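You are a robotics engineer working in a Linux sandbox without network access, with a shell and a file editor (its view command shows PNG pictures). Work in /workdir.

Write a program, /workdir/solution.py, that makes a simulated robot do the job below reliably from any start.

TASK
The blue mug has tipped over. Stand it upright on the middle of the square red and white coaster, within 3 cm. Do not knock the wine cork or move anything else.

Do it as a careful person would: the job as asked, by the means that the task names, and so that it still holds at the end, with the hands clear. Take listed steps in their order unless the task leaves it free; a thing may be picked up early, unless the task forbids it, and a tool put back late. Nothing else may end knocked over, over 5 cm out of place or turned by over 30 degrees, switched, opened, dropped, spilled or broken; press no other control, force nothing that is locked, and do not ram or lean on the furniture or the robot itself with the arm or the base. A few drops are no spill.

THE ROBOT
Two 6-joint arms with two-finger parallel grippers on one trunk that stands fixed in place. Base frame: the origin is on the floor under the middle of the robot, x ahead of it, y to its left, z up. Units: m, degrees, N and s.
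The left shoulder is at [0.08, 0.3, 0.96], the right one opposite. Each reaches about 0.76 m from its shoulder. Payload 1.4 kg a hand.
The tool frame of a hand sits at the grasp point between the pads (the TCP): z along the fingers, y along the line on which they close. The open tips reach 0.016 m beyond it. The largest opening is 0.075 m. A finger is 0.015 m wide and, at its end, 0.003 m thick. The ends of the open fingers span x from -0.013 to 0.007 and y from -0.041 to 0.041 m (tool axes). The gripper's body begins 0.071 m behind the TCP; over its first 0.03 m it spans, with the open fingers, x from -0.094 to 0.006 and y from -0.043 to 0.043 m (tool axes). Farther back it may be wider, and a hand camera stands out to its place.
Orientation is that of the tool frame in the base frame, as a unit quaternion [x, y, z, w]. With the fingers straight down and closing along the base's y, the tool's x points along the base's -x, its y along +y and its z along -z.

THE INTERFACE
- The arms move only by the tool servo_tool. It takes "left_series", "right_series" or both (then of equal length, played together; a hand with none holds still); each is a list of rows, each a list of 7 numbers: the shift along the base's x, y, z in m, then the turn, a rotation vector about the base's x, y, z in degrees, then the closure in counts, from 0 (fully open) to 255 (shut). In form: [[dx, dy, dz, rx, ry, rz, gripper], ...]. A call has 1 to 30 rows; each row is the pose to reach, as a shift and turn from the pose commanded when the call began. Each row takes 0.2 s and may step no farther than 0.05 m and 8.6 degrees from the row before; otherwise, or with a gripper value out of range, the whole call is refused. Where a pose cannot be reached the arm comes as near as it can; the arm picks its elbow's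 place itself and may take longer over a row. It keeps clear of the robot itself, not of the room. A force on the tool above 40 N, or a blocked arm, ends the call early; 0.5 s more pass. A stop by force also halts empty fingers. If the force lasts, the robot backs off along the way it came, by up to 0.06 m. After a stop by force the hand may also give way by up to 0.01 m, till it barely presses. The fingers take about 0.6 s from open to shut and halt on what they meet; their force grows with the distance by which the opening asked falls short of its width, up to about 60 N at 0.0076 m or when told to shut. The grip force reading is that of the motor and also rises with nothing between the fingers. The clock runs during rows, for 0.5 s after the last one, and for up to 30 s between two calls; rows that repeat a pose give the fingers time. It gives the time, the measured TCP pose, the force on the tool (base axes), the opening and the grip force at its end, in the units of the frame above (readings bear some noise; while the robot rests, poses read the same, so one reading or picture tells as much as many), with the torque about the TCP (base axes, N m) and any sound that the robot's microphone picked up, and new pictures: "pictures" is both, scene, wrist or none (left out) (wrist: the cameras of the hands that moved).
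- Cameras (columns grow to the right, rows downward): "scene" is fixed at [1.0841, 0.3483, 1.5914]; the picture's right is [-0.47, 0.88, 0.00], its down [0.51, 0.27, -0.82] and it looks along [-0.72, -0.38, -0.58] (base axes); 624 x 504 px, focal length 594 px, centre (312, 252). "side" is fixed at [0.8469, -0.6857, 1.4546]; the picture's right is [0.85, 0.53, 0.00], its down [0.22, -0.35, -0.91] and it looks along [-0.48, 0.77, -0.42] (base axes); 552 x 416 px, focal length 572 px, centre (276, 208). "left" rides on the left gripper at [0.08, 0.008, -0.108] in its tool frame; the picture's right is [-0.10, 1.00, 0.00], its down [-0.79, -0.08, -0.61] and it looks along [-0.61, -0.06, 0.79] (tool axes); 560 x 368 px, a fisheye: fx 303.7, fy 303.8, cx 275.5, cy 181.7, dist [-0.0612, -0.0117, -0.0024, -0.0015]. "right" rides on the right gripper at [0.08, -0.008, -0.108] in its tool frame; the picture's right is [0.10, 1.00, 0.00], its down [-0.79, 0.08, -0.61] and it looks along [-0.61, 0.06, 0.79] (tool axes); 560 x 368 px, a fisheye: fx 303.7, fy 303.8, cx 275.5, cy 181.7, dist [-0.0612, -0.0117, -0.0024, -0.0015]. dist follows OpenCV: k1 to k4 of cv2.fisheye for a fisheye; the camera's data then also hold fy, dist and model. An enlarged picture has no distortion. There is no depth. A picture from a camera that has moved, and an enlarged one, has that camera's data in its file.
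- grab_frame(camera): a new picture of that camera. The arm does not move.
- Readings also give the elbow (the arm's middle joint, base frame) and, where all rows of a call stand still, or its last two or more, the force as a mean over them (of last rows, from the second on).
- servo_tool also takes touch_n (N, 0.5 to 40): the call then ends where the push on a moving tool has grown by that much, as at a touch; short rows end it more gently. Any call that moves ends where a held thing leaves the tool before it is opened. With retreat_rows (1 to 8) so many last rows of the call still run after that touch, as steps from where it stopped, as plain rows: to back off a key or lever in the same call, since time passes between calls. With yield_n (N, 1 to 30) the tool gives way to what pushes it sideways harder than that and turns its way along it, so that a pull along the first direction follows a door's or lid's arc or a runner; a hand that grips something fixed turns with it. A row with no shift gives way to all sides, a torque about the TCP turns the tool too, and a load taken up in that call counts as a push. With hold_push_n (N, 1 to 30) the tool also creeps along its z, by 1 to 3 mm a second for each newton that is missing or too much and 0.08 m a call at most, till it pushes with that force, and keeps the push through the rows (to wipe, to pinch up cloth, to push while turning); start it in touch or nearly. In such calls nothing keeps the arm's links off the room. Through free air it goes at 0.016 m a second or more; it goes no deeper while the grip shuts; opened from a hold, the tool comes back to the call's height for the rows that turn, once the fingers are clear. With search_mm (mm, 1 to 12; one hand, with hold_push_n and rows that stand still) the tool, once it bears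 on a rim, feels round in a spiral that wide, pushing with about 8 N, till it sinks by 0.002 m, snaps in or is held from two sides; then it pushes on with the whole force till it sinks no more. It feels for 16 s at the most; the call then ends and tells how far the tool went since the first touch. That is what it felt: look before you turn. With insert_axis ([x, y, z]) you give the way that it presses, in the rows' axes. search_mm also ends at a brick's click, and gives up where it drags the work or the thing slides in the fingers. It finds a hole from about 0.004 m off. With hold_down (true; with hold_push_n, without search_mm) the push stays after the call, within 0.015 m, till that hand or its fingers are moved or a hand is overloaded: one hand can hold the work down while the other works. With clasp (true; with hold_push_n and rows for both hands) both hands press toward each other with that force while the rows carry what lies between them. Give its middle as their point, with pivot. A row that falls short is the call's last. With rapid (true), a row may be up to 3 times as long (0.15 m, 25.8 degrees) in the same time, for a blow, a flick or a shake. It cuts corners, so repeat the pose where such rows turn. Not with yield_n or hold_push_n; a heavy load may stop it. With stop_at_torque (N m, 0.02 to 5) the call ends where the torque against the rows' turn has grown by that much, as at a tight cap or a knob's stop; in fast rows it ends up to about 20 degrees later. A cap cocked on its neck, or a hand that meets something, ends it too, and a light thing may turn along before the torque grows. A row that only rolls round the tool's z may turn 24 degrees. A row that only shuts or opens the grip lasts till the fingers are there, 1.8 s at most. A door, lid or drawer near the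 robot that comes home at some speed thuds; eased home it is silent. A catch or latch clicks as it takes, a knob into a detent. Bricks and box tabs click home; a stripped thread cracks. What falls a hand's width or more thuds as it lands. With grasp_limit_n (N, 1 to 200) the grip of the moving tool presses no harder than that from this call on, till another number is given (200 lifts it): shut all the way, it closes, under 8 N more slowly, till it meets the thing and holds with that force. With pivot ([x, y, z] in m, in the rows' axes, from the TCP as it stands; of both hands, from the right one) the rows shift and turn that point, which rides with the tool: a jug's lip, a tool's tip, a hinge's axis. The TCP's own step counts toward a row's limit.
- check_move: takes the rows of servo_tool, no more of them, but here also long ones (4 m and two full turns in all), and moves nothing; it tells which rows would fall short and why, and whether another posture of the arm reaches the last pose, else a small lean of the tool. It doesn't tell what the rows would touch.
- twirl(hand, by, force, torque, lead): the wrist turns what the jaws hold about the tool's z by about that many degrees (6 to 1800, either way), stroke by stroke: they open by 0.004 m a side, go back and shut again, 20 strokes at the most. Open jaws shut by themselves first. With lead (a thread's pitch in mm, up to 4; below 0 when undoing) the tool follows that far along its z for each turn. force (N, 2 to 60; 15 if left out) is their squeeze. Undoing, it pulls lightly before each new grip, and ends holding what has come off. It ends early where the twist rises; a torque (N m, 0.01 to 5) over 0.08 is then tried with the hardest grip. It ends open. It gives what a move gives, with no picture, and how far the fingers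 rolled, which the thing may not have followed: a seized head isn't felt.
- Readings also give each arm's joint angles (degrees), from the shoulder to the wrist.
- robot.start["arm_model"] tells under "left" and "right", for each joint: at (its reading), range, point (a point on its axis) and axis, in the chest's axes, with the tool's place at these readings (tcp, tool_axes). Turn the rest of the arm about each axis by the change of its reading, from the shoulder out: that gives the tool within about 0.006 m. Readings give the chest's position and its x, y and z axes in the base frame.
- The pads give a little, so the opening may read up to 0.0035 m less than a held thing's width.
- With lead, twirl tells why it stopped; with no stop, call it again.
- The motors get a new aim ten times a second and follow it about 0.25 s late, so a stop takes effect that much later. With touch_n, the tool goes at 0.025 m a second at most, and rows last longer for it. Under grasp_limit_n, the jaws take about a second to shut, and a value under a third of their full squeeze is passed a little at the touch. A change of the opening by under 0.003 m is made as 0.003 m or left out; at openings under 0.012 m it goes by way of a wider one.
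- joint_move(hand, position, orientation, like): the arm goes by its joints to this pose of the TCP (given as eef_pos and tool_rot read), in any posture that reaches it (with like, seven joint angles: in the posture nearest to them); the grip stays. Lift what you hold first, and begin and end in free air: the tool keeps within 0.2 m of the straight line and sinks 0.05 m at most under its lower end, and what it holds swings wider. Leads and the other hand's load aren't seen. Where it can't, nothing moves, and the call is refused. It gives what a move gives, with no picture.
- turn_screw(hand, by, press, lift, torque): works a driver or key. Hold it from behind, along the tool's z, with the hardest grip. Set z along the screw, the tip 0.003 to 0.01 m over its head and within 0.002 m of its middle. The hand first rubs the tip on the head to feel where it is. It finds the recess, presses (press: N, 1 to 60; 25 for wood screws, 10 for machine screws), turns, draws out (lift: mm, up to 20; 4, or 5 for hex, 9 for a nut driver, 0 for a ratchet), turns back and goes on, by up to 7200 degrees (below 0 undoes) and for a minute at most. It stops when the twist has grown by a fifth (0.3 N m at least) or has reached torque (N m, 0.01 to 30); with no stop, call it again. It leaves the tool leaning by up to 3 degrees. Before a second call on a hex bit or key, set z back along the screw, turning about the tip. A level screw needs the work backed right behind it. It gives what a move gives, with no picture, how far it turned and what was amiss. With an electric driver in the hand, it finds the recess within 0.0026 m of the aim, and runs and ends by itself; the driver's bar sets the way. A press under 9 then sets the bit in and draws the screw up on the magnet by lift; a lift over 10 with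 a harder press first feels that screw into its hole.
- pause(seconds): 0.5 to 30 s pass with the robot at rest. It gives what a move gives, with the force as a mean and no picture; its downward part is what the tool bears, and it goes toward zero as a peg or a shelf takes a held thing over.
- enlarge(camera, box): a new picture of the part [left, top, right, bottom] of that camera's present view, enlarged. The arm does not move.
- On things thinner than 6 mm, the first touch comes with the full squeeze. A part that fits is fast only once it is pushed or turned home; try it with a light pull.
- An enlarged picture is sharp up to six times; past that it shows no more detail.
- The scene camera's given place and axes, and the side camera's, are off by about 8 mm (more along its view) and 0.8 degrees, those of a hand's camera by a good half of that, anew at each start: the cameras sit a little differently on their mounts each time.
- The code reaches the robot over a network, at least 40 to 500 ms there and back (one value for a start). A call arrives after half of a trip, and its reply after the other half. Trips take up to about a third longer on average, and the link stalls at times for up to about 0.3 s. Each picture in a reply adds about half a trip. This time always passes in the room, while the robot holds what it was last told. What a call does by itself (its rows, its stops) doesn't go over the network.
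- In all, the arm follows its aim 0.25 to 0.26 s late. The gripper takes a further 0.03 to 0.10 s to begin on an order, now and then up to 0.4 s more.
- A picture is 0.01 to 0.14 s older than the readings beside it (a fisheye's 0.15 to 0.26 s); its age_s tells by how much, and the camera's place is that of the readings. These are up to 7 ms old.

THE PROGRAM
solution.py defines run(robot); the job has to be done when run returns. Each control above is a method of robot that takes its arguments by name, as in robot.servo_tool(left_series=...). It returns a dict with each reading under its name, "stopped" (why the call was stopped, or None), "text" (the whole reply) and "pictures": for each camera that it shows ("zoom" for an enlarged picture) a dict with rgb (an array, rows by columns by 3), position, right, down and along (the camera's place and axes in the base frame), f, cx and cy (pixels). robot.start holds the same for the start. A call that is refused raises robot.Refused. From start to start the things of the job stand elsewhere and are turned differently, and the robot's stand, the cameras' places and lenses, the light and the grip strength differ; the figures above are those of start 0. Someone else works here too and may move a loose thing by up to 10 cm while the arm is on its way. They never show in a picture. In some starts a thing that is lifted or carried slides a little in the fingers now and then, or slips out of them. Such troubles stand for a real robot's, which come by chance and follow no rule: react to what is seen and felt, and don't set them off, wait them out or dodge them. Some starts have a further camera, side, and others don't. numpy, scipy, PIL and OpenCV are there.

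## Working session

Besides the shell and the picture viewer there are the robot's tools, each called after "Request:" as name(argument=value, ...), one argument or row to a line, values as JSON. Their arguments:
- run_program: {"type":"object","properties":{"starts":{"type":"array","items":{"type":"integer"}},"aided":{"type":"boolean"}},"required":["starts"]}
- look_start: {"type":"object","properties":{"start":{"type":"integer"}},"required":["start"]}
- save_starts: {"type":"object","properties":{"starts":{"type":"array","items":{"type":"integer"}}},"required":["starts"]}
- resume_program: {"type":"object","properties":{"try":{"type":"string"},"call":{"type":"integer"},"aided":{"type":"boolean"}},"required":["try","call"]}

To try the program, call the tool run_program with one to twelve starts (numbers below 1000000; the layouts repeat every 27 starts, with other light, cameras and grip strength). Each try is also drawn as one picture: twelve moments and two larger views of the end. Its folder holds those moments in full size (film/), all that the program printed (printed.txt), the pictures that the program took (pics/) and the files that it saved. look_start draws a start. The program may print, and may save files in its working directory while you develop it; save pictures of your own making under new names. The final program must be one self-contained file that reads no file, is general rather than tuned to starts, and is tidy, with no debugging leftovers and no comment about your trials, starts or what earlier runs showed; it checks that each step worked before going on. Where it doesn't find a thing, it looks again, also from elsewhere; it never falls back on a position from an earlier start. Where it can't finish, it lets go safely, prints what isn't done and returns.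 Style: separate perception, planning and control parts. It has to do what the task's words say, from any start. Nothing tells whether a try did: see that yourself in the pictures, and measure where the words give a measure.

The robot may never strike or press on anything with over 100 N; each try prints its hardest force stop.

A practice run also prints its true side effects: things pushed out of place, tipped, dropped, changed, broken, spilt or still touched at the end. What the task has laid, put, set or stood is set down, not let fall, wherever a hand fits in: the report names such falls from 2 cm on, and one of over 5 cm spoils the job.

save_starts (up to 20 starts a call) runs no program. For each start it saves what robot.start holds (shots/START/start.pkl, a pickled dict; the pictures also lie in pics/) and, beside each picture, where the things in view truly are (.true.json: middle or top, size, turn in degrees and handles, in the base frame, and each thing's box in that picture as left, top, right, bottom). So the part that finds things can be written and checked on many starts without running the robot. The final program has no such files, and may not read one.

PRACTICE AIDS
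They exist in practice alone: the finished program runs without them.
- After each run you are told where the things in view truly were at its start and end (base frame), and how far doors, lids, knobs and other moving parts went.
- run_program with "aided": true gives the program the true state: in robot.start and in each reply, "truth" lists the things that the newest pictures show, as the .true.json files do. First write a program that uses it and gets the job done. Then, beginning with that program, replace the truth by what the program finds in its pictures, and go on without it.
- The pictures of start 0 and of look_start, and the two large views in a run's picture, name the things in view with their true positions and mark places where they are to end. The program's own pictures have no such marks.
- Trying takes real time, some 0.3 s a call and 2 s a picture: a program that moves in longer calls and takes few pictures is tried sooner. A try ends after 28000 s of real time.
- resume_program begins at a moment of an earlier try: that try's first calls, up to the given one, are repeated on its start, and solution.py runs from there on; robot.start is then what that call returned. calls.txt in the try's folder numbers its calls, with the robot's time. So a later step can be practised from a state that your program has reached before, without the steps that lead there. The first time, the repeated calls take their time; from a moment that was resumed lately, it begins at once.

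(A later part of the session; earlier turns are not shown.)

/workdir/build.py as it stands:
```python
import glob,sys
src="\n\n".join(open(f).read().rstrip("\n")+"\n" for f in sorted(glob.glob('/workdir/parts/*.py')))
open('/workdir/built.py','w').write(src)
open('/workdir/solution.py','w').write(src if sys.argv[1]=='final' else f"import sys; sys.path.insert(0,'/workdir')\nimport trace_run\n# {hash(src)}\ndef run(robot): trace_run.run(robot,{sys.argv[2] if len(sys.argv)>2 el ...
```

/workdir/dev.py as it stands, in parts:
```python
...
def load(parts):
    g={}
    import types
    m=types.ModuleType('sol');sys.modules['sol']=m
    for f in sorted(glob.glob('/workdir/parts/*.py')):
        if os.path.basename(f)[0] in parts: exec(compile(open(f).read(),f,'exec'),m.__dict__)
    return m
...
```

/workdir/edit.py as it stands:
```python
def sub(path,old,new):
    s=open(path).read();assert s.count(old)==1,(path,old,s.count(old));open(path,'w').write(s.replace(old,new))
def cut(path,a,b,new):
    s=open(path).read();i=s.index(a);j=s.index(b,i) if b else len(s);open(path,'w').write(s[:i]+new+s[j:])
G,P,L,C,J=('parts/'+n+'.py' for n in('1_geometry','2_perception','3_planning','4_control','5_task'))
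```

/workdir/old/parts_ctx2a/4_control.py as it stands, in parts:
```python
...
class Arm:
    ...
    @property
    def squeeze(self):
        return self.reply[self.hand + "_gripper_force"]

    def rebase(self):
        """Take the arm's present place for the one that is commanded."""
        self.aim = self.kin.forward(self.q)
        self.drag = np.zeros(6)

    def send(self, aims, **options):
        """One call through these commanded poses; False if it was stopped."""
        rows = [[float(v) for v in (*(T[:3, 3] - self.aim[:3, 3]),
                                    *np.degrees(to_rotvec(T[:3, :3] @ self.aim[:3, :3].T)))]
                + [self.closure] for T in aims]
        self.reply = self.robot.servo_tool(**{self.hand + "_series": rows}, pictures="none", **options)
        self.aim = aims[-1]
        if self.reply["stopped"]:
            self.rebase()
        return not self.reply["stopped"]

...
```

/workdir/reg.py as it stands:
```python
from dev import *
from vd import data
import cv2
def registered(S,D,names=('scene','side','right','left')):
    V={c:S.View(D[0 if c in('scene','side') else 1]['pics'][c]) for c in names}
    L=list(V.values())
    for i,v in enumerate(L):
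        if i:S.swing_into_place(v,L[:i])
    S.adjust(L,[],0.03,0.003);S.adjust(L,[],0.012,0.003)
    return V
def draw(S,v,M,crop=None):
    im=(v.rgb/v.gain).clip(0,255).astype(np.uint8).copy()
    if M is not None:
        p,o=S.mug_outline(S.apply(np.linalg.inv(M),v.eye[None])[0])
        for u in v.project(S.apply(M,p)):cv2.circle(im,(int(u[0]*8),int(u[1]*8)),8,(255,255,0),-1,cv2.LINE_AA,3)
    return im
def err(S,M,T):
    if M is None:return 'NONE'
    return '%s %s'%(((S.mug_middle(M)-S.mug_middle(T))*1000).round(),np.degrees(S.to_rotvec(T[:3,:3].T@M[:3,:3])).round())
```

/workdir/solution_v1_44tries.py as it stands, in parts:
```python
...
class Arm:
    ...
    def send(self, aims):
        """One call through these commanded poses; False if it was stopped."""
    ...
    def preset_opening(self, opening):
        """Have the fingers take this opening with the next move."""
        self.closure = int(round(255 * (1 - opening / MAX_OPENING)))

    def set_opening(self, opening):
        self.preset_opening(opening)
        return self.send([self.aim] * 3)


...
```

```bash
cd /workdir && cat parts/3_*.py parts/4_*.py
```

```text
# ======================================================================
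# Planning
# ======================================================================

PINCH_DEPTH, PINCH_SPAN = 0.028, 0.042
FINGER_WEDGE = np.radians(40)
ENTRY_OPENING, RELEASE_OPENING = 0.048, 0.036
CARRY_HEIGHT = 0.024
HANDLE_SHARE = 0.019
TOO_COSTLY = 100.0


@dataclass
class Pinch:
    """A hold on the rim: by which arm, the tool's pose in the mug's frame, and the joint path toward it."""
    hand: str
    grip: np.ndarray
    path: np.ndarray
    reaches_goal: bool


def lookout(kin, target):
    """Joint values that raise a hand and show its camera the counter round a target."""
    away = np.asarray(target) - kin.base[:2]
    shoulder, elbow, pitch = (np.interp(np.linalg.norm(away), [0.42, 0.69, 0.93], values)
                              for values in ([-20, 0, 0], [0, -27, -32], [82, 81, 78]))
    return np.array([np.arctan2(away[1], away[0]), *np.radians([shoulder, elbow, pitch, 0, 0])])


def off_centre(mug, coaster):
    """How far the mug's axis, or its middle with the handle, is from the coaster's middle."""
    middles = apply(mug, np.array([[0, 0, 0], [HANDLE_SHARE, 0, 0]]))
    return np.linalg.norm(middles[:, :2] - coaster, axis=1).max()


def rim_grip(angle, lean, side):
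    """The tool's pose in the mug's frame for a pinch at this angle round the rim.

    The tool leans about its closing line. What the wedge-shaped finger has inside
    the mug is centred on the wall, and kept narrow enough to lie against it.
    """
    outward = radial(angle)
    across = np.cross(side * outward, -UP)
    z = -UP * np.cos(lean) - across * np.sin(lean)
    x = np.cross(side * outward, z)
    tip = FINGERTIP * z
    slopes = np.tan(lean), np.tan(min(lean - FINGER_WEDGE, 0))
    spread = slopes[0] - slopes[1]
    depth = min(PINCH_DEPTH, PINCH_SPAN / spread)
    middle = tip @ across + depth * np.mean(slopes) + 0.0033 * np.sin(lean) * min(spread, 1)
    p = outward * (MUG_RADIUS - 0.005) - across * middle + UP * (MUG_HEIGHT - depth - tip[2])
    return pose(np.column_stack([x, side * outward, z]), p)


def pinch_depth(grip):
    """How far past the rim the fingertips are."""
    return MUG_HEIGHT - grip[..., 2, 3] - FINGERTIP * grip[..., 2, 2]


def drawn_out(grip, clearance):
    """The grip moved back along the finger's wedge until the tips are this clear of the rim."""
    back = grip[..., :3, :3] @ [-np.sin(FINGER_WEDGE / 2), 0, -np.cos(FINGER_WEDGE / 2)]
    length = (pinch_depth(grip) + clearance) / np.maximum(back[..., 2], 0.5)
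    return shifted(grip, back * length[..., None])


def approach_poses(mug, grip):
    """The tool's poses on the way in: for a first look, before the mouth, and at the pinch."""
    look = shifted(mug @ drawn_out(grip, 0.032), UP * 0.03 * (1 - mug[2, 2]))
    return np.stack([look, mug @ drawn_out(grip, 0.012), mug @ grip], -3)


def room(middles, radii, posts):
    """Least distance from balls to upright cylinders (x, y, radius, top)."""
    least = np.full(middles.shape[:-2], 1.0)
    for x, y, radius, top in posts:
        out, over = np.hypot(middles[..., 0] - x, middles[..., 1] - y) - radius, middles[..., 2] - top
        distance = np.hypot(np.maximum(out, 0), np.maximum(over, 0)) + np.minimum(np.maximum(out, over), 0)
        least = np.minimum(least, (distance - radii).min(-1))
    return least


def tightness(margin, ample):
    """A cost that is nothing where a margin is ample and too much where it is used up."""
    return 0.4 * np.maximum(ample - margin, 0) ** 2 / (ample * np.maximum(margin, ample / 1000))


def posture_cost(kin, q, opening, posts, ample=0.055):
    middles, radii = kin.balls(q, opening)
    return (tightness(kin.margin(q), np.radians(20))
            + tightness((middles[..., 2] - radii).min(-1) - COUNTER - 0.003, 0.03)
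            + 4 * tightness(room(middles, radii, posts) - 0.006, ample))


def tool_cost(kin, tools, opening, posts):
    q, spare = kin.inverse(tools)
    return posture_cost(kin, q, opening, posts) + tightness(spare, 0.05)


def holding_cost(kin, mugs, grip, posts):
    load = room(apply(mugs, MUG_BALLS[:, :3]), MUG_BALLS[:, 3], posts)
    return tool_cost(kin, mugs @ grip, 0.008, posts) + 4 * tightness(load - 0.002, 0.05)


def mug_posts(mug):
    """The mug as an obstacle."""
    balls = apply(mug, MUG_BALLS[:, :3])
    axis = apply(mug, np.outer([0.01, 0.0475, 0.085], UP))
    radius = MUG_RADIUS - 0.012 * (1 - abs(mug[2, 2]))
    return ([(x, y, radius, balls[:, 2].max()) for x, y, _ in axis]
            + [(x, y, 0.005, z + 0.005) for x, y, z in apply(mug, HANDLE_LINE)])


def best_stand(kin, grip, spot, posts):
    """The easiest way for this grip to stand the mug at a spot, and its cost.

    The mug is set a little off toward the side without the handle, so that it
    is central both with and without it.
    """
    swings = np.radians(np.arange(-100, 101, 10))
    away = np.arctan2(spot[1] - kin.base[1], spot[0] - kin.base[0])
    yaws = away + swings - np.arctan2(grip[1, 2], grip[0, 2])
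    mugs = pose(turn(2, yaws), np.append(spot, COUNTER) - radial(yaws) * HANDLE_SHARE / 3)
    low = holding_cost(kin, mugs, grip, posts)
    high = tool_cost(kin, mugs @ drawn_out(grip, 0.02), RELEASE_OPENING, posts)
    cost = np.maximum(low, high) + 0.1 * swings ** 2
    return mugs[np.argmin(cost)], cost.min()


def plan_transit(kin, start, end, opening, posts):
    """The freest joint path for the empty hand, straight or bowed, and whether it is clear."""
    s = np.linspace(0, 1, 41)[:, None]
    bows = np.random.default_rng(0).normal(size=(400, 2, 6)) * np.radians([10, 16, 14, 18, 12, 12])
    bows *= np.linspace(0, 1.5, len(bows))[:, None, None]
    paths = (start + s * (end - start)
             + bows[:, :1] * np.sin(np.pi * s) + 0.5 * bows[:, 1:] * np.sin(2 * np.pi * s))
    cost = posture_cost(kin, paths, opening, posts, ample=0.09)
    best = np.argmin(cost[:, 1:].mean(1) + 0.1 * np.abs(np.diff(paths, axis=1)).sum((1, 2)))
    return paths[best], cost[best, 3:].max() < TOO_COSTLY


def rim_grips(mug):
    """All pinches that keep clear of the handle, and how awkward each is."""
    lying = mug_tilt(mug) > np.radians(45)
    top = np.arctan2(mug[2, 1], mug[2, 0]) if lying else 0.0
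    options = [(offset, lean, side) for offset in np.radians(np.arange(-180, 180, 15))
               for lean in np.radians([0, 10, 20, 30, 35, 40, 45, 50, 55, 60, 65]) for side in (1, -1)
               if np.cos(top + offset) < np.cos(np.radians(50))]
    grips = np.array([rim_grip(top + offset, lean, side) for offset, lean, side in options])
    offsets, leans, _ = np.array(options).T
    return grips, (((leans - np.radians(30)) / np.radians(35)) ** 2 + lying * 0.6 * offsets ** 2
                   + 150 * (PINCH_DEPTH - pinch_depth(grips)))


def plan_pinch(arms, layout):
    """The best pinch that either arm has a clear way to, or None."""
    grips, awkward = rim_grips(layout.mug)
    approaches = approach_poses(layout.mug, grips)
    options = []
    for arm in arms:
        costs = tool_cost(arm.kin, approaches, ENTRY_OPENING, layout.posts).max(-1) + awkward
        for i in np.argsort(costs)[:40]:
            if costs[i] < TOO_COSTLY:
                stand = best_stand(arm.kin, grips[i], layout.coaster, layout.posts)[1]
                options.append((costs[i] + min(stand, 20.0), arm, i, stand < TOO_COSTLY))
    for _, arm, i, reaches_goal in sorted(options, key=lambda option: option[0])[:20]:
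        path, clear = plan_transit(arm.kin, arm.q, arm.kin.inverse(approaches[i, 0])[0], ENTRY_OPENING,
                                   layout.posts + mug_posts(layout.mug))
        if clear:
            return Pinch(arm.hand, grips[i], path, reaches_goal)
    return None


def carry_path(start, end, bow, height):
    """Mug poses from start to over end, low over the counter and bowed to one side."""
    s = np.linspace(0, 1, 25)
    A, B = (pose(T[:3, :3], mug_middle(T)) for T in (start, end))
    aside = np.cross(UP, unit(B[:3, 3] - A[:3, 3] + [1e-6, 0, 0]))
    mugs = shifted(between(A, B, s), np.outer(bow * np.sin(np.pi * s), aside))
    mugs = shifted(mugs, -mugs[:, :3, 2] * MUG_HEIGHT / 2)
    return at_height(mugs, CARRY_HEIGHT + (height - CARRY_HEIGHT) * np.minimum(1, 3 * np.sin(np.pi * s)))


def path_cost(kin, mugs, grip, layout):
    """What a way costs; it may begin as tight as it has to, but not twist the arm round."""
    cost = holding_cost(kin, mugs, grip, layout.posts)
    cost = np.where(cost <= cost[0], np.minimum(cost, 10.0), cost)
    jump = np.abs(np.diff(kin.inverse(mugs @ grip)[0], axis=0)).max()
    unknown = 1 - layout.bareness(mug_middle(mugs))
    return (cost.max() + cost.mean()) / 2 + 2 * unknown.mean() + TOO_COSTLY * (jump > np.radians(25))


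def plan_delivery(kin, grip, layout):
    """The mug's poses on the best way to hover over the coaster, or None."""
    end, cost = best_stand(kin, grip, layout.coaster, layout.posts)
    ways = [(carry_path(layout.mug, end, bow, height), 5 * abs(bow) + 30 * (height - CARRY_HEIGHT))
            for bow in (0, -0.03, 0.03, -0.06, 0.06, -0.1, 0.1) for height in (CARRY_HEIGHT, 0.06)]
    costs = [path_cost(kin, mugs, grip, layout) + extra for mugs, extra in ways]
    return ways[np.argmin(costs)][0] if max(cost, min(costs)) < TOO_COSTLY else None


def plan_righting(kin, grip, layout):
    """The mug's poses as it is turned upright over a bare spot well inside the counter, or None."""
    spots = counter_grid(0.02).reshape(-1, 3)[:, :2]
    away = np.linalg.norm(spots - mug_middle(layout.mug)[:2], axis=1)
    to_go = np.linalg.norm(spots - layout.coaster, axis=1)
    drawbacks = (3 * (away + to_go) + 0.5 * (to_go < 0.09) + 5 * (1 - layout.bareness(spots))
                 + 3 * tightness(spots[:, 0] - layout.front - 0.03, 0.11))
    best, least = None, TOO_COSTLY
    for i in np.argsort(drawbacks)[:300]:
        if drawbacks[i] >= least:
            break
        end, cost = best_stand(kin, grip, spots[i], layout.posts)
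        if drawbacks[i] + cost < least:
            mugs = carry_path(layout.mug, end, 0, CARRY_HEIGHT)
            cost += drawbacks[i] + path_cost(kin, mugs, grip, layout)
            if cost < least:
                best, least = mugs, cost
    return best


def strides(mugs):
    """A way cut into parts short enough to check the hold between them."""
    steps = np.array([gap(A, B) for A, B in zip(mugs, mugs[1:])]).sum(0)
    return np.array_split(mugs[1:], int(np.ceil(max(steps[0] / 0.075, steps[1] / np.radians(35), 1))))
# ======================================================================
# Control
# ======================================================================

class Arm:
    """Drives one arm along joint paths, making up for its friction and its sag.

    The bias is what the hand's camera has shown the tool's reading to be off by.
    """
    DEAD_BAND = np.radians([0.15, 0.5, 0.5, 0.35, 0.25, 0.3])
    ROW_TIME, ROW_TURN = 0.2, np.radians(6.0)

    def __init__(self, robot, hand):
        self.robot, self.hand = robot, hand
        self.kin = Kinematics(robot.start, hand)
        self.reply = robot.start
        self.closure = 0
        self.bias = np.zeros(6)
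        self.rebase()

    @property
    def reading(self):
        R = Rotation.from_quat(self.reply[self.hand + "_tool_rot"]).as_matrix()
        return pose(R, self.reply[self.hand + "_eef_pos"])

    @property
    def tool(self):
        return nudged(self.reading, self.bias)

    @property
    def q(self):
        return self.kin.inverse(self.tool)[0]

    @property
    def opening(self):
        return self.reply[self.hand + "_opening"]

    def calibrate(self, view):
        """Take over the correction that a view of this hand's camera has been given."""
        self.bias = change_between(self.reading, view.pose @ np.linalg.inv(view.read) @ self.reading)

    def rebase(self):
        """Take the arm's present place for the one that is commanded."""
        self.aim = self.reading
        self.drag = np.zeros(6)

    def send(self, aims):
        """One call through these commanded poses; False if it was stopped."""
        rows = [[float(v) for v in (*(T[:3, 3] - self.aim[:3, 3]),
                                    *np.degrees(to_rotvec(T[:3, :3] @ self.aim[:3, :3].T)))]
                + [self.closure] for T in aims]
        self.reply = self.robot.servo_tool(**{self.hand + "_series": rows}, pictures="none")
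        self.aim = aims[-1]
        if self.reply["stopped"]:
            self.rebase()
        return not self.reply["stopped"]

    def rows_to(self, start, end, speed):
        distance, angle = gap(start, end)
        count = int(np.ceil(max(distance / (speed * self.ROW_TIME), angle / self.ROW_TURN, 1e-6)))
        return list(between(start, end, np.arange(1, count + 1) / count))

    def pace(self, path, speed):
        """The joint path cut into steps of one row each."""
        tools = self.kin.forward(path)
        steps = np.array([gap(A, B) for A, B in zip(tools, tools[1:])])
        rows = np.maximum(steps[:, 0] / (speed * self.ROW_TIME), steps[:, 1] / self.ROW_TURN)
        rows = np.maximum(rows, np.abs(np.diff(path, axis=0)).max(1) / self.ROW_TURN) / 0.8
        clock = np.concatenate([[0], np.cumsum(rows + 1e-6)])
        ticks = np.linspace(0, clock[-1], int(np.ceil(clock[-1])) + 1)[1:]
        return np.column_stack([np.interp(ticks, clock, joint) for joint in path.T])

    def follow(self, path, speed, stride=20):
        """Follow a joint path, measuring the sag anew after each stride of rows."""
        steps = self.pace(np.vstack([self.q, path]), speed)
        for part in np.array_split(steps, int(np.ceil(len(steps) / stride))):
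            last = self.q
            sag = self.kin.inverse(self.aim)[0] - last - self.drag
            aims = [self.aim]
            for q in part:
                self.drag = np.clip(self.drag + 2 * (q - last), -self.DEAD_BAND, self.DEAD_BAND)
                command = np.clip(q + sag + self.drag, self.kin.low + 0.02, self.kin.high - 0.02)
                aims += self.rows_to(aims[-1], self.kin.forward(command), min(1.5 * speed, 0.24))
                last = q
            for first in range(1, len(aims), 30):
                if not self.send(aims[first:first + 30]):
                    return False
        return True

    def move_line(self, target, speed, tolerance=None, tries=3):
        """Move the tool straight to a pose; with a tolerance, correct what is left over."""
        for _ in range(tries):
            line = between(self.tool, target, np.linspace(0, 1, 9)[1:])
            if not self.follow(self.kin.inverse(line)[0], speed):
                return False
            distance, angle = gap(self.tool, target)
            if tolerance is None or (distance < tolerance and angle < np.radians(2.5)):
                break
        return True

    def preset_opening(self, opening):
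        """Have the fingers take this opening with the next move."""
        self.closure = int(round(255 * (1 - opening / MAX_OPENING)))

    def set_opening(self, opening):
        self.preset_opening(opening)
        return self.send([self.aim] * 3)
```

```bash
cd /workdir && cat parts/5_*.py; cat t_prop.py; cat exp_common.py; cat trace_run.py
```

```text
# ======================================================================
# The job
# ======================================================================

ATTEMPTS = 12
SEARCH_TARGETS = [(0.55, 0.1), (0.5, 0.3), (0.55, -0.15), (0.72, 0.15), (0.42, 0.0)]
LOAD_SAG = 0.012
LEAST_DEPTH = 0.014
WALL_OPENINGS = 0.0015, 0.018


class Job:
    """Looks, picks the mug up, rights it, sets it on the coaster and looks again, until it stands there."""

    def __init__(self, robot):
        self.arms = {hand: Arm(robot, hand) for hand in HANDS}
        self.eyes = Eyes(robot)
        self.layout = None
        self.arm = None
        self.grip = None

    def do(self):
        """Gives what isn't done, or None when the job is."""
        places = self.eyes.first_glance()
        for arm in self.arms.values():
            arm.move_line(shifted(arm.tool, UP * 0.07), 0.15)
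        for attempt in range(ATTEMPTS + 1):
            if not self.survey(places):
                return "the mug and the coaster could not both be found"
            places = [mug_middle(self.layout.mug)[:2], self.layout.coaster]
            fault = self.fault()
            if fault is None or attempt == ATTEMPTS:
                return fault
            pinch = plan_pinch(self.arms.values(), self.layout)
            if pinch is None:
                places = [SEARCH_TARGETS[attempt % len(SEARCH_TARGETS)]]
                continue
            self.arm = self.arms[pinch.hand]
            if self.reach(pinch) and self.pick_up(pinch):
                self.carry(pinch)
            self.let_go()

    def fault(self):
        """What the latest survey shows to be amiss, or None."""
        mug = self.layout.mug
        if mug_tilt(mug) > np.radians(8):
            return "the mug does not stand upright"
        if off_centre(mug, self.layout.coaster) > 0.025:
            return "the mug stands, but not on the middle of the coaster"
        return None

    def survey(self, places):
        """Raise both hands and look, toward the given places first; True if enough was seen."""
        found = False
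        for target in ([np.mean(places, axis=0)] if places else []) + SEARCH_TARGETS:
            posts = self.layout.posts + mug_posts(self.layout.mug) if self.layout else []
            for arm in self.arms.values():
                end = lookout(arm.kin, target)
                if np.abs(end - arm.q).max() > np.radians(8):
                    arm.preset_opening(MAX_OPENING)
                    arm.follow(plan_transit(arm.kin, arm.q, end, MAX_OPENING, posts)[0], 0.2)
                    arm.bias = np.zeros(6)
            layout = self.eyes.survey()
            if layout:
                if self.layout:
                    layout.corks = layout.corks or self.layout.corks
                    layout.bottles = layout.bottles or self.layout.bottles
                self.layout, found = layout, True
                if (layout.corks and layout.bottles) or self.fault() is None:
                    break
        return found

    def undisturbed(self, views, path):
        """Whether the mug still rests where it did and no cork has come near this joint path."""
        corks = self.layout.refresh_corks(views)
        free = room(*self.arm.kin.balls(path, ENTRY_OPENING), corks).min() > 0.04
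        return not self.layout.refresh_mug(views) and free

    def sight(self, path):
        """Find the hand's true place by the resting mug; False if things aren't where they were."""
        views = self.eyes.watch(self.arm.hand)
        if not self.undisturbed(views, path):
            return False
        own = self.eyes.own_view(self.arm)
        mug = fit_mug(self.layout.mug, KNOWN, views, own)
        if not shows_mug(own, mug):
            return False
        self.arm.calibrate(own)
        self.layout.mug = mug
        return True

    def reach(self, pinch):
        """Bring the open fingers astride the mug's wall; True if they are."""
        arm = self.arm
        approach = approach_poses(self.layout.mug, pinch.grip)[1:]
        way_in = arm.kin.inverse(approach)[0]
        arm.preset_opening(ENTRY_OPENING)
        for first, last in ((1, 22), (22, 34)):
            if not arm.follow(pinch.path[first:last], 0.15):
                return False
            if not self.undisturbed(self.eyes.watch(arm.hand), np.vstack([pinch.path[last:], way_in])):
                return False
        if not (arm.follow(pinch.path[last:], 0.1) and self.sight(way_in)):
            return False
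        for target in approach:
            for _ in range(3):
                if not (arm.move_line(target, 0.05, 0.003, tries=2) and self.sight(way_in)):
                    return False
                if gap(arm.tool, target)[0] < 0.005:
                    break
            if gap(arm.tool, target)[0] > 0.010:
                return False
        return True

    def track(self):
        """Measure the held mug and the hand anew; gives the watching views, or None if the mug is gone."""
        arm = self.arm
        views = self.eyes.watch(arm.hand)
        mug, own = find_held_mug(arm.tool @ np.linalg.inv(self.grip), views, self.eyes.own_view(arm))
        if arm.opening < WALL_OPENINGS[0] or not shows_mug(own, mug):
            return None
        arm.calibrate(own)
        self.layout.mug, self.grip = mug, np.linalg.inv(mug) @ arm.tool
        return views

    def pick_up(self, pinch):
        """Shut the fingers and lift; True if the mug hangs in a sound pinch."""
        arm = self.arm
        self.grip = pinch.grip
        if not (arm.set_opening(0.0) and WALL_OPENINGS[0] < arm.opening < WALL_OPENINGS[1]):
            return False
        rise = CARRY_HEIGHT + LOAD_SAG
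        for _ in range(4):
            if not arm.move_line(shifted(arm.tool, UP * rise), 0.06) or self.track() is None:
                return False
            if pinch_depth(self.grip) < LEAST_DEPTH:
                return False
            rise = CARRY_HEIGHT - mug_height(self.layout.mug)
            if rise < 0.008:
                return True
        return False

    def convey(self, way):
        """Take the mug along a way, or until something has moved; False if the hold doesn't last."""
        arm, layout = self.arm, self.layout
        for part in strides(way):
            if not arm.follow(arm.kin.inverse(part @ self.grip)[0], 0.09):
                return False
            views = self.track()
            if views is None:
                return False
            if mug_tilt(part[-1]) < np.radians(10) and mug_height(part[-1]) < CARRY_HEIGHT + 0.005:
                if pinch_depth(self.grip) < LEAST_DEPTH:
                    return False
                if any([layout.refresh_coaster(views), layout.refresh_corks(views)]):
                    break
        return True

    def carry(self, pinch):
        """Right the mug and bring it over the coaster, as far as the hold and the arm allow."""
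        kin, layout = self.arm.kin, self.layout
        if mug_tilt(layout.mug) > np.radians(20) or not pinch.reaches_goal:
            way = plan_righting(kin, self.grip, layout)
            if way is None or not self.convey(way):
                return
        for _ in range(6):
            if off_centre(layout.mug, layout.coaster) < 0.019 and mug_tilt(layout.mug) < np.radians(4):
                return
            way = plan_delivery(kin, self.grip, layout)
            if way is None or not self.convey(way):
                return

    def set_down(self):
        """Lower what is held until it rests on what lies below."""
        arm = self.arm
        for _ in range(3):
            if arm.opening < WALL_OPENINGS[0]:
                return
            height = mug_height(arm.tool @ np.linalg.inv(self.grip))
            arm.move_line(shifted(arm.tool, -UP * max(height, 0.002)), 0.03)
            if self.track() is None or mug_height(self.layout.mug) < 0.006:
                return

    def let_go(self):
        """Set the mug down if it is held, open, and draw the fingers out of its mouth."""
        arm = self.arm
        if arm is None:
            return
        if self.grip is not None:
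            self.set_down()
            arm.set_opening(RELEASE_OPENING)
        mug = self.layout.mug
        grip = np.linalg.inv(mug) @ arm.tool
        if np.hypot(*grip[:2, 3]) < 0.07 and -0.02 < pinch_depth(grip) < 0.05:
            arm.move_line(mug @ drawn_out(grip, 0.025), 0.06)
        if mug_tilt(mug) > np.radians(45):
            arm.move_line(shifted(arm.tool, UP * 0.04), 0.08)
        self.arm = self.grip = None


def run(robot):
    job = Job(robot)
    try:
        undone = job.do()
    except robot.Refused as refusal:
        undone = f"the robot refused a call ({refusal})"
        with suppress(robot.Refused):
            job.let_go()
    print("The mug stands on the middle of the coaster." if undone is None else f"Not done: {undone}.")
from dev import *
S=load('0123')
P=run_pics('runs/018_start2819')
mm=lambda v:(np.asarray(v)*1000).round().astype(int).tolist()
for i in range(len(P)-3):
    if [p[1] for p in P[i:i+4]]==['scene','side','left','right'] and P[i][0]>0 and P[i+3][0]-P[i][0]==3:
        V=S.register({c:S.View(p) for n,c,p in P[i:i+4]});views=list(V.values())
        M=S.find_mug(views)
        if M is None: print(P[i][0],list(V),None);continue
        print(P[i][0],list(V),'middle',mm(S.mug_middle(M)),'axis',M[:3,2].round(2),'handle',M[:3,0].round(2),'ev',[np.ravel(S.mug_evidence(v,M[None])).round(2).tolist() for v in views])
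import numpy as np
def show(robot,tag,r=None):
    T={}
    for cam in ('side','scene','right','left'):
        g=robot.grab_frame(camera=cam)
        for t in g.get('truth',[]):T.setdefault(t['name'],t)
    s=tag
    for n in('mug','coaster'):
        if n in T:s+=f" | {n} {np.round(np.array(T[n]['centre'])*1000,1).tolist()} yaw {T[n]['yaw']} tilt {T[n]['tilt']}"
    if r:s+=f" | tcp {np.round(np.array(r['left_eef_pos'])*1000).tolist()} F {np.round(r['left_contact_force']).tolist()} o {r['left_opening']} g {r['left_gripper_force']} {r['stopped'] or ''}"
    print(s)
    return T
"""diagnostics round the built program (aided runs only)"""
from spy import *
import importlib,io,contextlib
import built as S
def run(robot,hide_side=False,keep=False,fake=None,drop=None):
    robot=Spy(robot,keep=keep,hide_side=hide_side);log=open('trace.txt','w');J=S.Job
    def P(*a): print(*a,file=log,flush=True)
    mm=lambda v:(np.asarray(v)*1000).round().astype(int).tolist()
    def state(job):
        T=true_mug(robot.T['mug']);s='t%.0f #%d true %s h%d tilt%d'%(robot.log[-1][3].get('time',0),robot.n,mm(T[:2,3]),S.mug_height(T)*1000,np.degrees(S.mug_tilt(T)))
        if job.layout is not None:
            M=job.layout.mug;s+=' err %s %s cerr %s'%(mm(S.mug_middle(M)-S.mug_middle(T)),np.degrees(S.to_rotvec(T[:3,:3].T@M[:3,:3])).round().astype(int).tolist(),mm(job.layout.coaster-robot.T['coaster']['centre'][:2]))
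        if job.arm is not None:
            a=job.arm;s+=' bias %s open %.1f/%.0fN'%((a.bias*[1e3,1e3,1e3,57,57,57]).round().astype(int).tolist(),a.opening*1000,a.reply[a.hand+'_gripper_force'])
            b,r=a.kin.balls(a.q,a.opening);tp=true_posts(robot.T,o);s+=' room %d/%d'%(S.room(b,r,tp)*1000,S.room(S.apply(T,S.MUG_BALLS[:,:3]),S.MUG_BALLS[:,3],tp)*1000)
            if job.grip is not None:s+=' depth %d'%(S.pinch_depth(job.grip)*1000)
        return s
    o=np.array(robot.T['wooden board']['centre'][:2])-[0.57,-0.37]
    stats={}
    def wrap(name):
        f=getattr(J,name)
        def g(self,*a):
            r=f(self,*a);stats[name]=stats.get(name,0)+1
            v='views' if isinstance(r,list) else r
            P(name,v,state(self))
            if name=='survey' and r:P('    steady',list(self.eyes.steady),'corks',[mm(c[:2]) for c in self.layout.corks],'true',mm(robot.T['wine cork']['centre'][:2]),'bottles',[mm(c[:2]-np.array(true_posts(robot.T,o)[0][:2])) for c in self.layout.bottles[::2]])
            if name in('reach','pick_up','convey') and not r:print('  ',name,'failed',state(self).split(' err')[0])
            return r
        setattr(J,name,g)
    for n in('survey','sight','reach','track','pick_up','convey','carry','set_down','let_go'):wrap(n)
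    if fake:   # the first survey reports a thing somewhere else: as if it were moved just after it
        sv=S.Eyes.survey;done=[];rng=np.random.default_rng(int(robot.T['coaster']['centre'][0]*1e3))
        def survey(self):
            L=sv(self)
            if not done:
                done.append(1);what=fake if fake!='any' else ['mug','coaster','cork'][rng.integers(3)]
                a=rng.uniform(*((1.6,4.7) if what=='mug' else (-1.5,1.5)));d=rng.uniform(.02,.1)*np.array([np.cos(a),np.sin(a),0]);print('   fake',what,mm(d))
                if what=='mug':L.mug=S.shifted(L.mug,d)
                if what=='coaster':L.coaster=L.coaster+d[:2]
                if what=='cork':L.corks=[(x+d[0],y+d[1],r,t) for x,y,r,t in L.corks]
            return L
        S.Eyes.survey=survey
    if drop:   # the grip goes slack once, somewhere in the first carry
        rng=np.random.default_rng(500+int(robot.T['coaster']['centre'][1]*1e3)+drop[2]);left=[int(rng.integers(drop[0],drop[1]+1))];cv=J.convey;on=[0];raw=robot.r
        def convey(self,w):
            on[0]=1
            try:return cv(self,w)
            finally:on[0]=0
        J.convey=convey
        class Slack:
            def __getattr__(s,n):return getattr(raw,n)
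            def servo_tool(s,**kw):
                if on[0]:
                    left[0]-=1
                    if left[0]==0:
                        k=[k for k in kw if k.endswith('series')][0];rows=[list(r) for r in kw[k]];i=int(rng.integers(max(len(rows)-3,1)))
                        for r in rows[i:i+int(rng.integers(2,4))]:r[6]=185
                        kw[k]=rows+[rows[-1][:6]+[255]];print('   slack at call',robot.n+1,'row',i,'of',len(rows),'tilt',robot.T['mug']['tilt'])
                return raw.servo_tool(**kw)
        robot.r=Slack()
    pp=S.plan_pinch
    def plan(k,l):
        p=pp(k,l);P('pinch',p and (p.hand,bool(p.reaches_goal),mm(p.grip[:3,3]),'lean',np.degrees(np.arccos(-p.grip[2,2])).round()));return p
    S.plan_pinch=plan
    try:S.run(robot)
    finally:
        robot.save();T=true_mug(robot.T['mug']);c=np.array(robot.T['coaster']['centre'][:2])
        print('RESULT axis',mm(T[:2,3]-c),'worst',mm(S.off_centre(T,c)),'tilt',robot.T['mug']['tilt'],'surveys',stats.get('survey'))
```

```bash
cd /workdir && cat solution.py | head -40; cat dev.py; cat t_mock.py; cat spy.py
```

```text
import sys; sys.path.insert(0,'/workdir')
from exp_common import *
def run(robot):
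    for n in (4,16,200):
        r=robot.servo_tool(left_series=[[0,0,0,0,0,0,255]]*2,pictures='none',grasp_limit_n=n)
        show(robot,f'{n} N t{r["time"]}',r)
    show(robot,'lift',robot.servo_tool(left_series=[[0,0,0.01*k,0,0,0,255] for k in range(1,8)],pictures='none'))
"""development helpers"""
import json,glob,pickle,sys,os
import numpy as np
np.set_printoptions(precision=4,suppress=True,linewidth=170)
def load(parts):
    g={}
    import types
    m=types.ModuleType('sol');sys.modules['sol']=m
    for f in sorted(glob.glob('/workdir/parts/*.py')):
        if os.path.basename(f)[0] in parts: exec(compile(open(f).read(),f,'exec'),m.__dict__)
    return m
def truth(s):
    T={}
    for f in glob.glob(f'/workdir/shots/{s}/pics/*.true.json'):
        for t in json.load(open(f))['things']: T[t['name']]=t
    return T
def start(s): return pickle.load(open(f'/workdir/shots/{s}/start.pkl','rb'))
def true_mug(t):
    from scipy.optimize import least_squares
    from scipy.spatial.transform import Rotation as Rot
    c=np.array(t['centre']);h=np.array(t['handles'][0])-c;best=None
    def res(e):
        R=Rot.from_euler('ZYX',e).as_matrix()
        return np.r_[(R@[0.0538,0,0.008]-h)/0.0007,(np.degrees(np.arccos(np.clip(R[2,2],-1,1)))-t['tilt'])/0.4,np.degrees(e[0]-np.radians(t['yaw']))/0.4,(np.abs(R[2])@[0.116,0.078,0.095]-t['foot_top_z'][1]+t['foot_top_z'][0])/0.001]
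    p=-np.arcsin(np.clip(h[2]/0.0544,-1,1))
    for r in(1,-1):
        o=least_squares(res,[np.radians(t['yaw']),p*.9,r*np.radians(max(t['tilt'],1))*.9])
        if best is None or o.cost<best.cost:best=o
    R=Rot.from_euler('ZYX',best.x).as_matrix();T=np.eye(4);T[:3,:3]=R;T[:3,3]=c-R@[0.019,0,0.0475];return T
def true_posts(T,o=None):
    if o is None:o=np.array(T['wooden board']['centre'][:2])-[0.57,-0.37]
    c=T['wine cork']['centre']
    return [(0.754+o[0],0.07+o[1],0.038,1.12),(0.754+o[0],0.07+o[1],0.016,1.2),(c[0],c[1],0.011,0.938)]
def run_pics(folder):
    """[(number, camera, picture)] of a run"""
    import cv2
    out=[]
    for f in sorted(glob.glob(folder+'/pics/*.png')):
        n,cam=os.path.basename(f)[:-4].split('_',1);p=json.load(open(f[:-4]+'.json'));p['rgb']=cv2.imread(f)[...,::-1];out.append((int(n),cam,p))
    return out
def first_survey(folder,hide=()):
    P=[p for p in run_pics(folder) if p[0]>0][:4]
    return {c:p for n,c,p in P if c not in hide}
"""a robot that moves perfectly but whose cameras show nothing useful"""
from dev import *
import built as S,warnings,time
warnings.simplefilter('error')
class Mock:
    class Refused(Exception):pass
    def __init__(s,mode):s.start=start(3);s.r=dict(s.start);s.mode=mode;s.n=0
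    def servo_tool(s,pictures,**kw):
        s.n+=1
        if s.mode=='refuse' and s.n>3:raise s.Refused('no')
        for k,rows in kw.items():
            h=k[:-7];r=rows[-1];s.r=dict(s.r,stopped=None);s.r[h+'_eef_pos']=np.add(s.r[h+'_eef_pos'],r[:3]);s.r[h+'_tool_rot']=(S.Rotation.from_rotvec(r[3:6],degrees=True)*S.Rotation.from_quat(s.r[h+'_tool_rot'])).as_quat();s.r[h+'_opening']=.075*(1-r[6]/255)
        return s.r
    def grab_frame(s,camera):
        p=dict(s.start['pictures'][camera])
        if s.mode=='black':p['rgb']=p['rgb']*0
        if s.mode=='noise':p['rgb']=np.random.randint(0,255,p['rgb'].shape,np.uint8)
        return {'pictures':{camera:p}}
for m in('black','noise','refuse','frozen'):
    t=time.time();r=Mock(m);S.run(r);print(m,r.n,round(time.time()-t))
from dev import *
class Spy:
    """wraps the robot and logs the truth at every call"""
    def __init__(s,robot,keep=False,hide_side=False):
        s.r=robot;s.start=robot.start;s.Refused=robot.Refused;s.T={};s.log=[];s.n=0;s.shut=-9;s.keep=keep;s.note(robot.start,'start',{})
        if hide_side: s.start=dict(robot.start,pictures={k:v for k,v in robot.start['pictures'].items() if k!='side'})
    def note(s,r,name,kw):
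        for t in r.get('truth',[]):
            if t['name'] in('mug','coaster','wine cork','red wine bottle','lemon','wooden spoon'):
                o=s.T.get(t['name'])
                if o and np.linalg.norm(np.array(o['centre'])-t['centre'])>0.004 and (t['name']!='mug' or s.open>0.02 and min(r.get('left_opening',1),r.get('right_opening',1))>0.02 and s.n>s.shut+5):
                    print('   !! MOVED',t['name'],o['centre'],o['yaw'],o['tilt'],'->',t['centre'],t['yaw'],t['tilt'],'call',s.n,'tcp',r.get('left_eef_pos'))
            s.T[t['name']]=t
        s.open=min(r['left_opening'],r['right_opening']) if 'left_opening' in r and 'right_opening' in r else getattr(s,'open',1)
        if s.open<0.02:s.shut=s.n
        if r.get('stopped'):print('   !! STOPPED call',s.n,r['stopped'],'|',[l for l in r['text'].split('\n') if 'sound' in l or 'heard' in l])
        s.log.append((s.n,name,kw,{k:v for k,v in r.items() if k!='text' and (s.keep or k!='pictures')},dict(s.T)))
    def __getattr__(s,name):
        def f(**kw):
            r=getattr(s.r,name)(**kw);s.n+=1;s.note(r,name,kw);return r
        return f
    def save(s): pickle.dump(s.log,open('log.pkl','wb'))
```

```bash
cd /workdir && python3 - <<'E'
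from edit import *
sub(C,'''    def send(self, aims):''','''    def send(self, aims, **options):''')
sub(C,'''rows}, pictures="none")''','''rows}, pictures="none", **options)''')
sub(C,'''    ROW_TIME, ROW_TURN = 0.2, np.radians(6.0)
''','''    ROW_TIME, ROW_TURN = 0.2, np.radians(6.0)
    GRIP_FORCES = (4, 16, 200)
''')
s=open(C).read()
s+='''
    def squeeze(self):
        """Shut the fingers with a force that grows by steps, so that the mug settles without a jerk."""
        self.preset_opening(0.0)
        return all(self.send([self.aim] * 2, grasp_limit_n=force) for force in self.GRIP_FORCES)
'''
open(C,'w').write(s)
sub(J,'arm.set_opening(0.0) and','arm.squeeze() and')
E
python3 build.py final && python3 t_prop.py; cat t_mouth.py; cat t_foot.py; ls runs | tail -30
```

```text
6 ['scene', 'side', 'left', 'right'] middle [548, -80, 939] axis [0.21 0.98 0.04] handle [ 0.89 -0.17 -0.43] ev [[0.45, 1.0], [0.43, 0.75], [0.95, 0.98], [0.79, 0.96]]
57 ['scene', 'side', 'left', 'right'] middle [575, -163, 946] axis [-0.53  0.84 -0.06] handle [ 0.78  0.46 -0.42] ev [[0.23, 1.05], [0.4, 1.04], [0.36, 0.76], [0.72, 0.96]]
104 ['scene', 'side', 'left', 'right'] middle [601, -195, 937] axis [0.74 0.67 0.02] handle [ 0.61 -0.66 -0.44] ev [[0.74, 1.01], [0.39, 1.01], [0.0, 0.0], [0.56, 0.91]]
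112 ['scene', 'side', 'left', 'right'] middle [603, -197, 937] axis [0.73 0.69 0.03] handle [ 0.63 -0.64 -0.44] ev [[0.75, 1.01], [0.4, 1.01], [0.45, 0.95], [0.5, 0.89]]
119 ['scene', 'side', 'left', 'right'] middle [603, -197, 938] axis [0.71 0.7  0.01] handle [ 0.64 -0.64 -0.44] ev [[-0.92, 1.01], [0.42, 1.0], [0.34, 0.96], [0.63, 0.92]]
126 ['scene', 'side', 'left', 'right'] middle [601, -195, 937] axis [0.74 0.67 0.03] handle [ 0.61 -0.66 -0.44] ev [[0.75, 1.01], [0.4, 1.01], [0.31, 0.95], [0.56, 0.9]]
133 ['scene', 'side', 'left', 'right'] middle [577, -149, 939] axis [-0.71  0.7  -0.01] handle [-0.63 -0.64 -0.44] ev [[0.48, 1.02], [0.32, 0.95], [-0.23, 0.82], [0.58, 1.13]]
147 ['scene', 'side', 'left', 'right'] middle [577, -152, 936] axis [-0.72  0.7  -0.01] handle [-0.62 -0.65 -0.44] ev [[0.38, 1.0], [0.16, 0.95], [-0.29, 0.82], [0.4, 0.87]]
156 ['scene', 'side', 'left', 'right'] middle [577, -164, 947] axis [ 0.51 -0.83  0.21] handle [ 0.81  0.4  -0.42] ev [[-0.25, 1.12], [0.44, 1.1], [0.38, 0.93], [0.77, 0.93]]
166 ['scene', 'side', 'left', 'right'] middle [576, -163, 945] axis [-0.54  0.84 -0.05] handle [ 0.77  0.48 -0.42] ev [[0.07, 1.05], [0.34, 1.04], [0.35, 0.79], [0.76, 0.96]]
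211 ['scene', 'side', 'left', 'right'] middle [577, -163, 946] axis [-0.55  0.83 -0.09] handle [ 0.78  0.47 -0.42] ev [[0.55, 1.09], [0.44, 1.06], [0.25, 0.69], [0.75, 0.96]]
223 ['scene', 'side', 'left', 'right'] middle [577, -165, 946] axis [-0.52  0.85 -0.06] handle [ 0.79  0.45 -0.42] ev [[0.06, 1.05], [0.39, 1.03], [0.36, 0.76], [0.71, 0.96]]
265 ['scene', 'side', 'left', 'right'] middle [577, -164, 947] axis [-0.55  0.83 -0.08] handle [ 0.77  0.47 -0.42] ev [[0.4, 1.09], [0.39, 1.05], [0.13, 0.62], [0.75, 0.96]]
276 ['scene', 'side', 'left', 'right'] middle [617, -198, 943] axis [-0.52 -0.85 -0.01] handle [ 0.77 -0.46 -0.44] ev [[0.14, 1.04], [0.46, 0.93], [0.67, 0.98], [0.44, 0.92]]
from reg import *
from montage import mont
S=load('012');np.set_printoptions(precision=2)
ims=[];lab=[];R={'m':[],'f':[]}
for s in range(40):
    st=start(s);T=truth(s);V=[S.View(st['pictures'][c]) for c in('scene','side')]
    S.swing_into_place(V[1],V[:1]);r=S.adjust(V,[],0.03,0.003);r=S.adjust(V,[],0.012,0.003)
    if s==28:print(r)
    M=S.fit_mug(true_mug(T['mug']),S.AT_REST,V)
    for v in V:
        c=S.unit(v.eye-S.mug_middle(M))@M[:3,2]
        if abs(c)>0.35:
            P=S.apply(M,np.vstack([S.circle(.026,0,12),S.circle(.012,0,6)])+S.UP*(0.095 if c>0 else 0));col=v.sample(v.rgb,P)
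            q=np.nanmedian(col[:,2]/col[:,0]);R['m' if c>0 else 'f'].append(q)
            u=v.project(S.mug_middle(M)).astype(int);im=np.pad((v.rgb*120).clip(0,255).astype(np.uint8),((50,50),(50,50),(0,0)))[u[1]:u[1]+100,u[0]:u[0]+100]
            ims.append(cv2.resize(im,(170,170)));lab.append('%d %.2f'%(s,q))
for k in R:print(k,np.sort(R[k]))
mont(ims,11,'v/a.png',1,lab)
from dev import *
from multiprocessing import Pool
import cv2
S=load('0123')
def one(f):
    V=S.register({c:S.View(p) for c,p in first_survey(f).items()});views=list(V.values())
    M=S.find_mug(views);out=[]
    if M is None:return out
    for name,v in V.items():
        eye=S.apply(np.linalg.inv(M),v.eye[None])[0]
        for kind,z,sg in(('foot',0,-1),('mouth',S.MUG_HEIGHT,1)):
            face=sg*S.unit(eye-S.UP*z)[2]
            if face>0.25:
                pts=np.vstack([S.circle(0.022,z,8),S.circle(0.01,z,4)])
                c=v.sample(v.rgb,S.apply(M,pts));c=c[np.isfinite(c[:,0])]
                if len(c):out.append((kind,name,face,*np.median(c,0),np.median(c[:,2]/c[:,0]),np.median(c[:,1]/c[:,0]),f[5:]))
    return out
if __name__=='__main__':
    fs=sorted(glob.glob('runs/01[5-8]_*'))
    with Pool(8) as p:R=sum(p.map(one,fs),[])
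    for k in('foot','mouth'):
        for r in sorted([r for r in R if r[0]==k],key=lambda r:r[6])[::1 if k=='foot' else 2]:print(r[0],r[1],*['%.2f'%x for x in r[2:8]],r[8])
016_start1020
016_start1021
016_start1022
016_start1023
017_start1024
017_start1025
017_start1026
017_start137911
017_start250467
017_start391208
017_start48213
017_start512733
017_start640019
017_start777451
017_start868302
017_start954126
018_start2711
018_start2738
018_start2765
018_start2792
018_start2819
018_start2846
018_start2873
018_start2900
019_start2819
020_start2819
021_start2819
022_start2711
023_start2792
024_start640019
```

```bash
cd /workdir && ls runs/018_start2819 runs/018_start2819/film | head -40; cat runs/018_start2819/printed.txt; cat runs/018_start2819/calls.txt | sed -n 1,70p; cat t_mug.py; cat mk_surveys.py; cat grid.py; cat crops.py
```

```text
runs/018_start2819:
calls.txt
film
film.png
pics
printed.txt
solution.py

runs/018_start2819/film:
00_0s.png
01_38s.png
02_66s.png
03_98s.png
04_147s.png
05_192s.png
06_244s.png
07_269s.png
08_307s.png
09_347s.png
10_383s.png
11_410s.png
Not done: the mug does not stand upright.
1 2.0 s servo_tool
2 3.7 s servo_tool
3 6.8 s servo_tool
4 9.7 s servo_tool
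5 10.0 s grab_frame
6 10.5 s grab_frame
7 11.0 s grab_frame
8 11.5 s grab_frame
9 20.3 s servo_tool
10 20.6 s grab_frame
11 21.1 s grab_frame
12 21.6 s grab_frame
13 25.5 s servo_tool
14 25.9 s grab_frame
15 26.4 s grab_frame
16 26.9 s grab_frame
17 32.4 s servo_tool
18 32.7 s grab_frame
19 33.2 s grab_frame
20 33.7 s grab_frame
21 34.7 s grab_frame
22 36.7 s servo_tool
23 37.8 s servo_tool
24 38.2 s grab_frame
25 38.7 s grab_frame
26 39.2 s grab_frame
27 40.2 s grab_frame
28 42.4 s servo_tool
29 43.5 s servo_tool
30 43.8 s grab_frame
31 44.3 s grab_frame
32 44.9 s grab_frame
33 45.8 s grab_frame
34 47.6 s servo_tool
35 49.5 s servo_tool
36 49.8 s grab_frame
37 50.3 s grab_frame
38 50.8 s grab_frame
39 51.3 s grab_frame
40 53.0 s servo_tool
41 53.3 s grab_frame
42 53.8 s grab_frame
43 54.3 s grab_frame
44 54.9 s grab_frame
45 57.6 s servo_tool
46 59.3 s servo_tool
47 61.0 s servo_tool
48 65.7 s servo_tool
49 66.1 s grab_frame
50 66.6 s grab_frame
51 67.3 s grab_frame
52 67.8 s grab_frame
53 75.5 s servo_tool
54 78.5 s servo_tool
55 78.9 s grab_frame
56 79.4 s grab_frame
57 79.9 s grab_frame
58 84.1 s servo_tool
59 84.5 s grab_frame
60 85.0 s grab_frame
61 85.5 s grab_frame
62 89.4 s servo_tool
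63 92.3 s servo_tool
64 92.6 s grab_frame
65 93.1 s grab_frame
66 93.6 s grab_frame
67 94.9 s grab_frame
68 96.9 s servo_tool
69 98.0 s servo_tool
70 98.4 s grab_frame
from reg import *
import time
S=load('012')
for s in range(40):
    st=start(s);T=truth(s);V=[S.View(st['pictures'][c]) for c in('scene','side')]
    S.adjust(V,[],0.06,0.004);S.adjust(V,[],0.012,0.003)
    Mt=true_mug(T['mug']);t=time.time();M=S.find_mug(V);t=time.time()-t
    print(s,err(S,M,Mt),[S.mug_evidence(v,M[None])[0].round(2)[0].item() for v in V],round(t,1),'| single',[err(S,S.find_mug([v]),Mt) for v in V])
"""cache of the registered first surveys of aided runs"""
from dev import *
S=load('012');out=pickle.load(open('v/surveys.pkl','rb')) if os.path.exists('v/surveys.pkl') else {}
for f in sorted(glob.glob('runs/0[1-9]*_start*')):
    if f in out or not os.path.exists(f+'/log.pkl'):continue
    T=pickle.load(open(f+'/log.pkl','rb'))[0][4]
    if not T:continue
    P=[p for p in run_pics(f) if p[0]>0];pics={}
    for n,c,p in P:
        pics[c]=p
        if c=='right':break
    V=S.register({c:S.View(p) for c,p in pics.items()});out[f]=({c:(pics[c],v.pose) for c,v in V.items()},T)
pickle.dump(out,open('v/surveys.pkl','wb'));print(len(out))
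import sys,glob,os
from PIL import Image,ImageDraw
run,a,b,c,out=sys.argv[1],int(sys.argv[2]),int(sys.argv[3]),sys.argv[4],sys.argv[5]
fs=[f for f in sorted(glob.glob(f'runs/{run}/pics/*_{c}.png')) if a<=int(os.path.basename(f).split('_')[0])<=b]
n=6;w=320;h=215 if c in('left','right') else 250
S=Image.new('RGB',(n*w,h*((len(fs)+n-1)//n)))
for i,f in enumerate(fs):
    im=Image.open(f).convert('RGB');im.thumbnail((w,h));p=(i%n*w,i//n*h);S.paste(im,p);ImageDraw.Draw(S).text((p[0]+3,p[1]+3),os.path.basename(f),fill='yellow')
S.save(out)
import sys,glob,os
from PIL import Image,ImageDraw
# crops.py out cam box n run:a:b ...
out,c,box,n=sys.argv[1],sys.argv[2],tuple(map(int,sys.argv[3].split(','))),int(sys.argv[4])
w=1920//n;h=int(w*(box[3]-box[1])/(box[2]-box[0]))
rows=[]
for spec in sys.argv[5:]:
    run,a,b=spec.split(':')
    fs=[f for f in sorted(glob.glob(f'runs/{run}/pics/*_{c}.png')) if int(a)<=int(os.path.basename(f).split('_')[0])<=int(b)]
    rows+=[fs[i:i+n] for i in range(0,len(fs),n)]
S=Image.new('RGB',(n*w,h*len(rows)))
for j,r in enumerate(rows):
    for i,f in enumerate(r):
        im=Image.open(f).convert('RGB').crop(box).resize((w,h),Image.LANCZOS)
        ImageDraw.Draw(im).text((3,3),f.split('/')[1]+' '+os.path.basename(f),fill='yellow');S.paste(im,(i*w,j*h))
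S.save(out)
```

```bash
cd /workdir && ls runs/*/log.pkl | awk -F/ '{print substr($2,1,3)}' | uniq -c; python3 - <<'E'
import pickle
s=pickle.load(open('v/surveys.pkl','rb'));print(len(s),list(s)[:3],list(s)[-3:])
E
python3 crops.py v/a.png right 100,0,500,368 6 018_start2819:50:60 018_start2819:100:170; df -h /workdir | tail -1
```

```text
      1 004
      1 005
      4 006
      6 007
      8 008
      3 010
     12 011
      8 012
      8 013
      9 014
23 ['runs/010_start0', 'runs/010_start2', 'runs/010_start4'] ['runs/012_start40', 'runs/012_start41', 'runs/012_start42']
/dev/vda        252G  5.3G   76G   7% /
```

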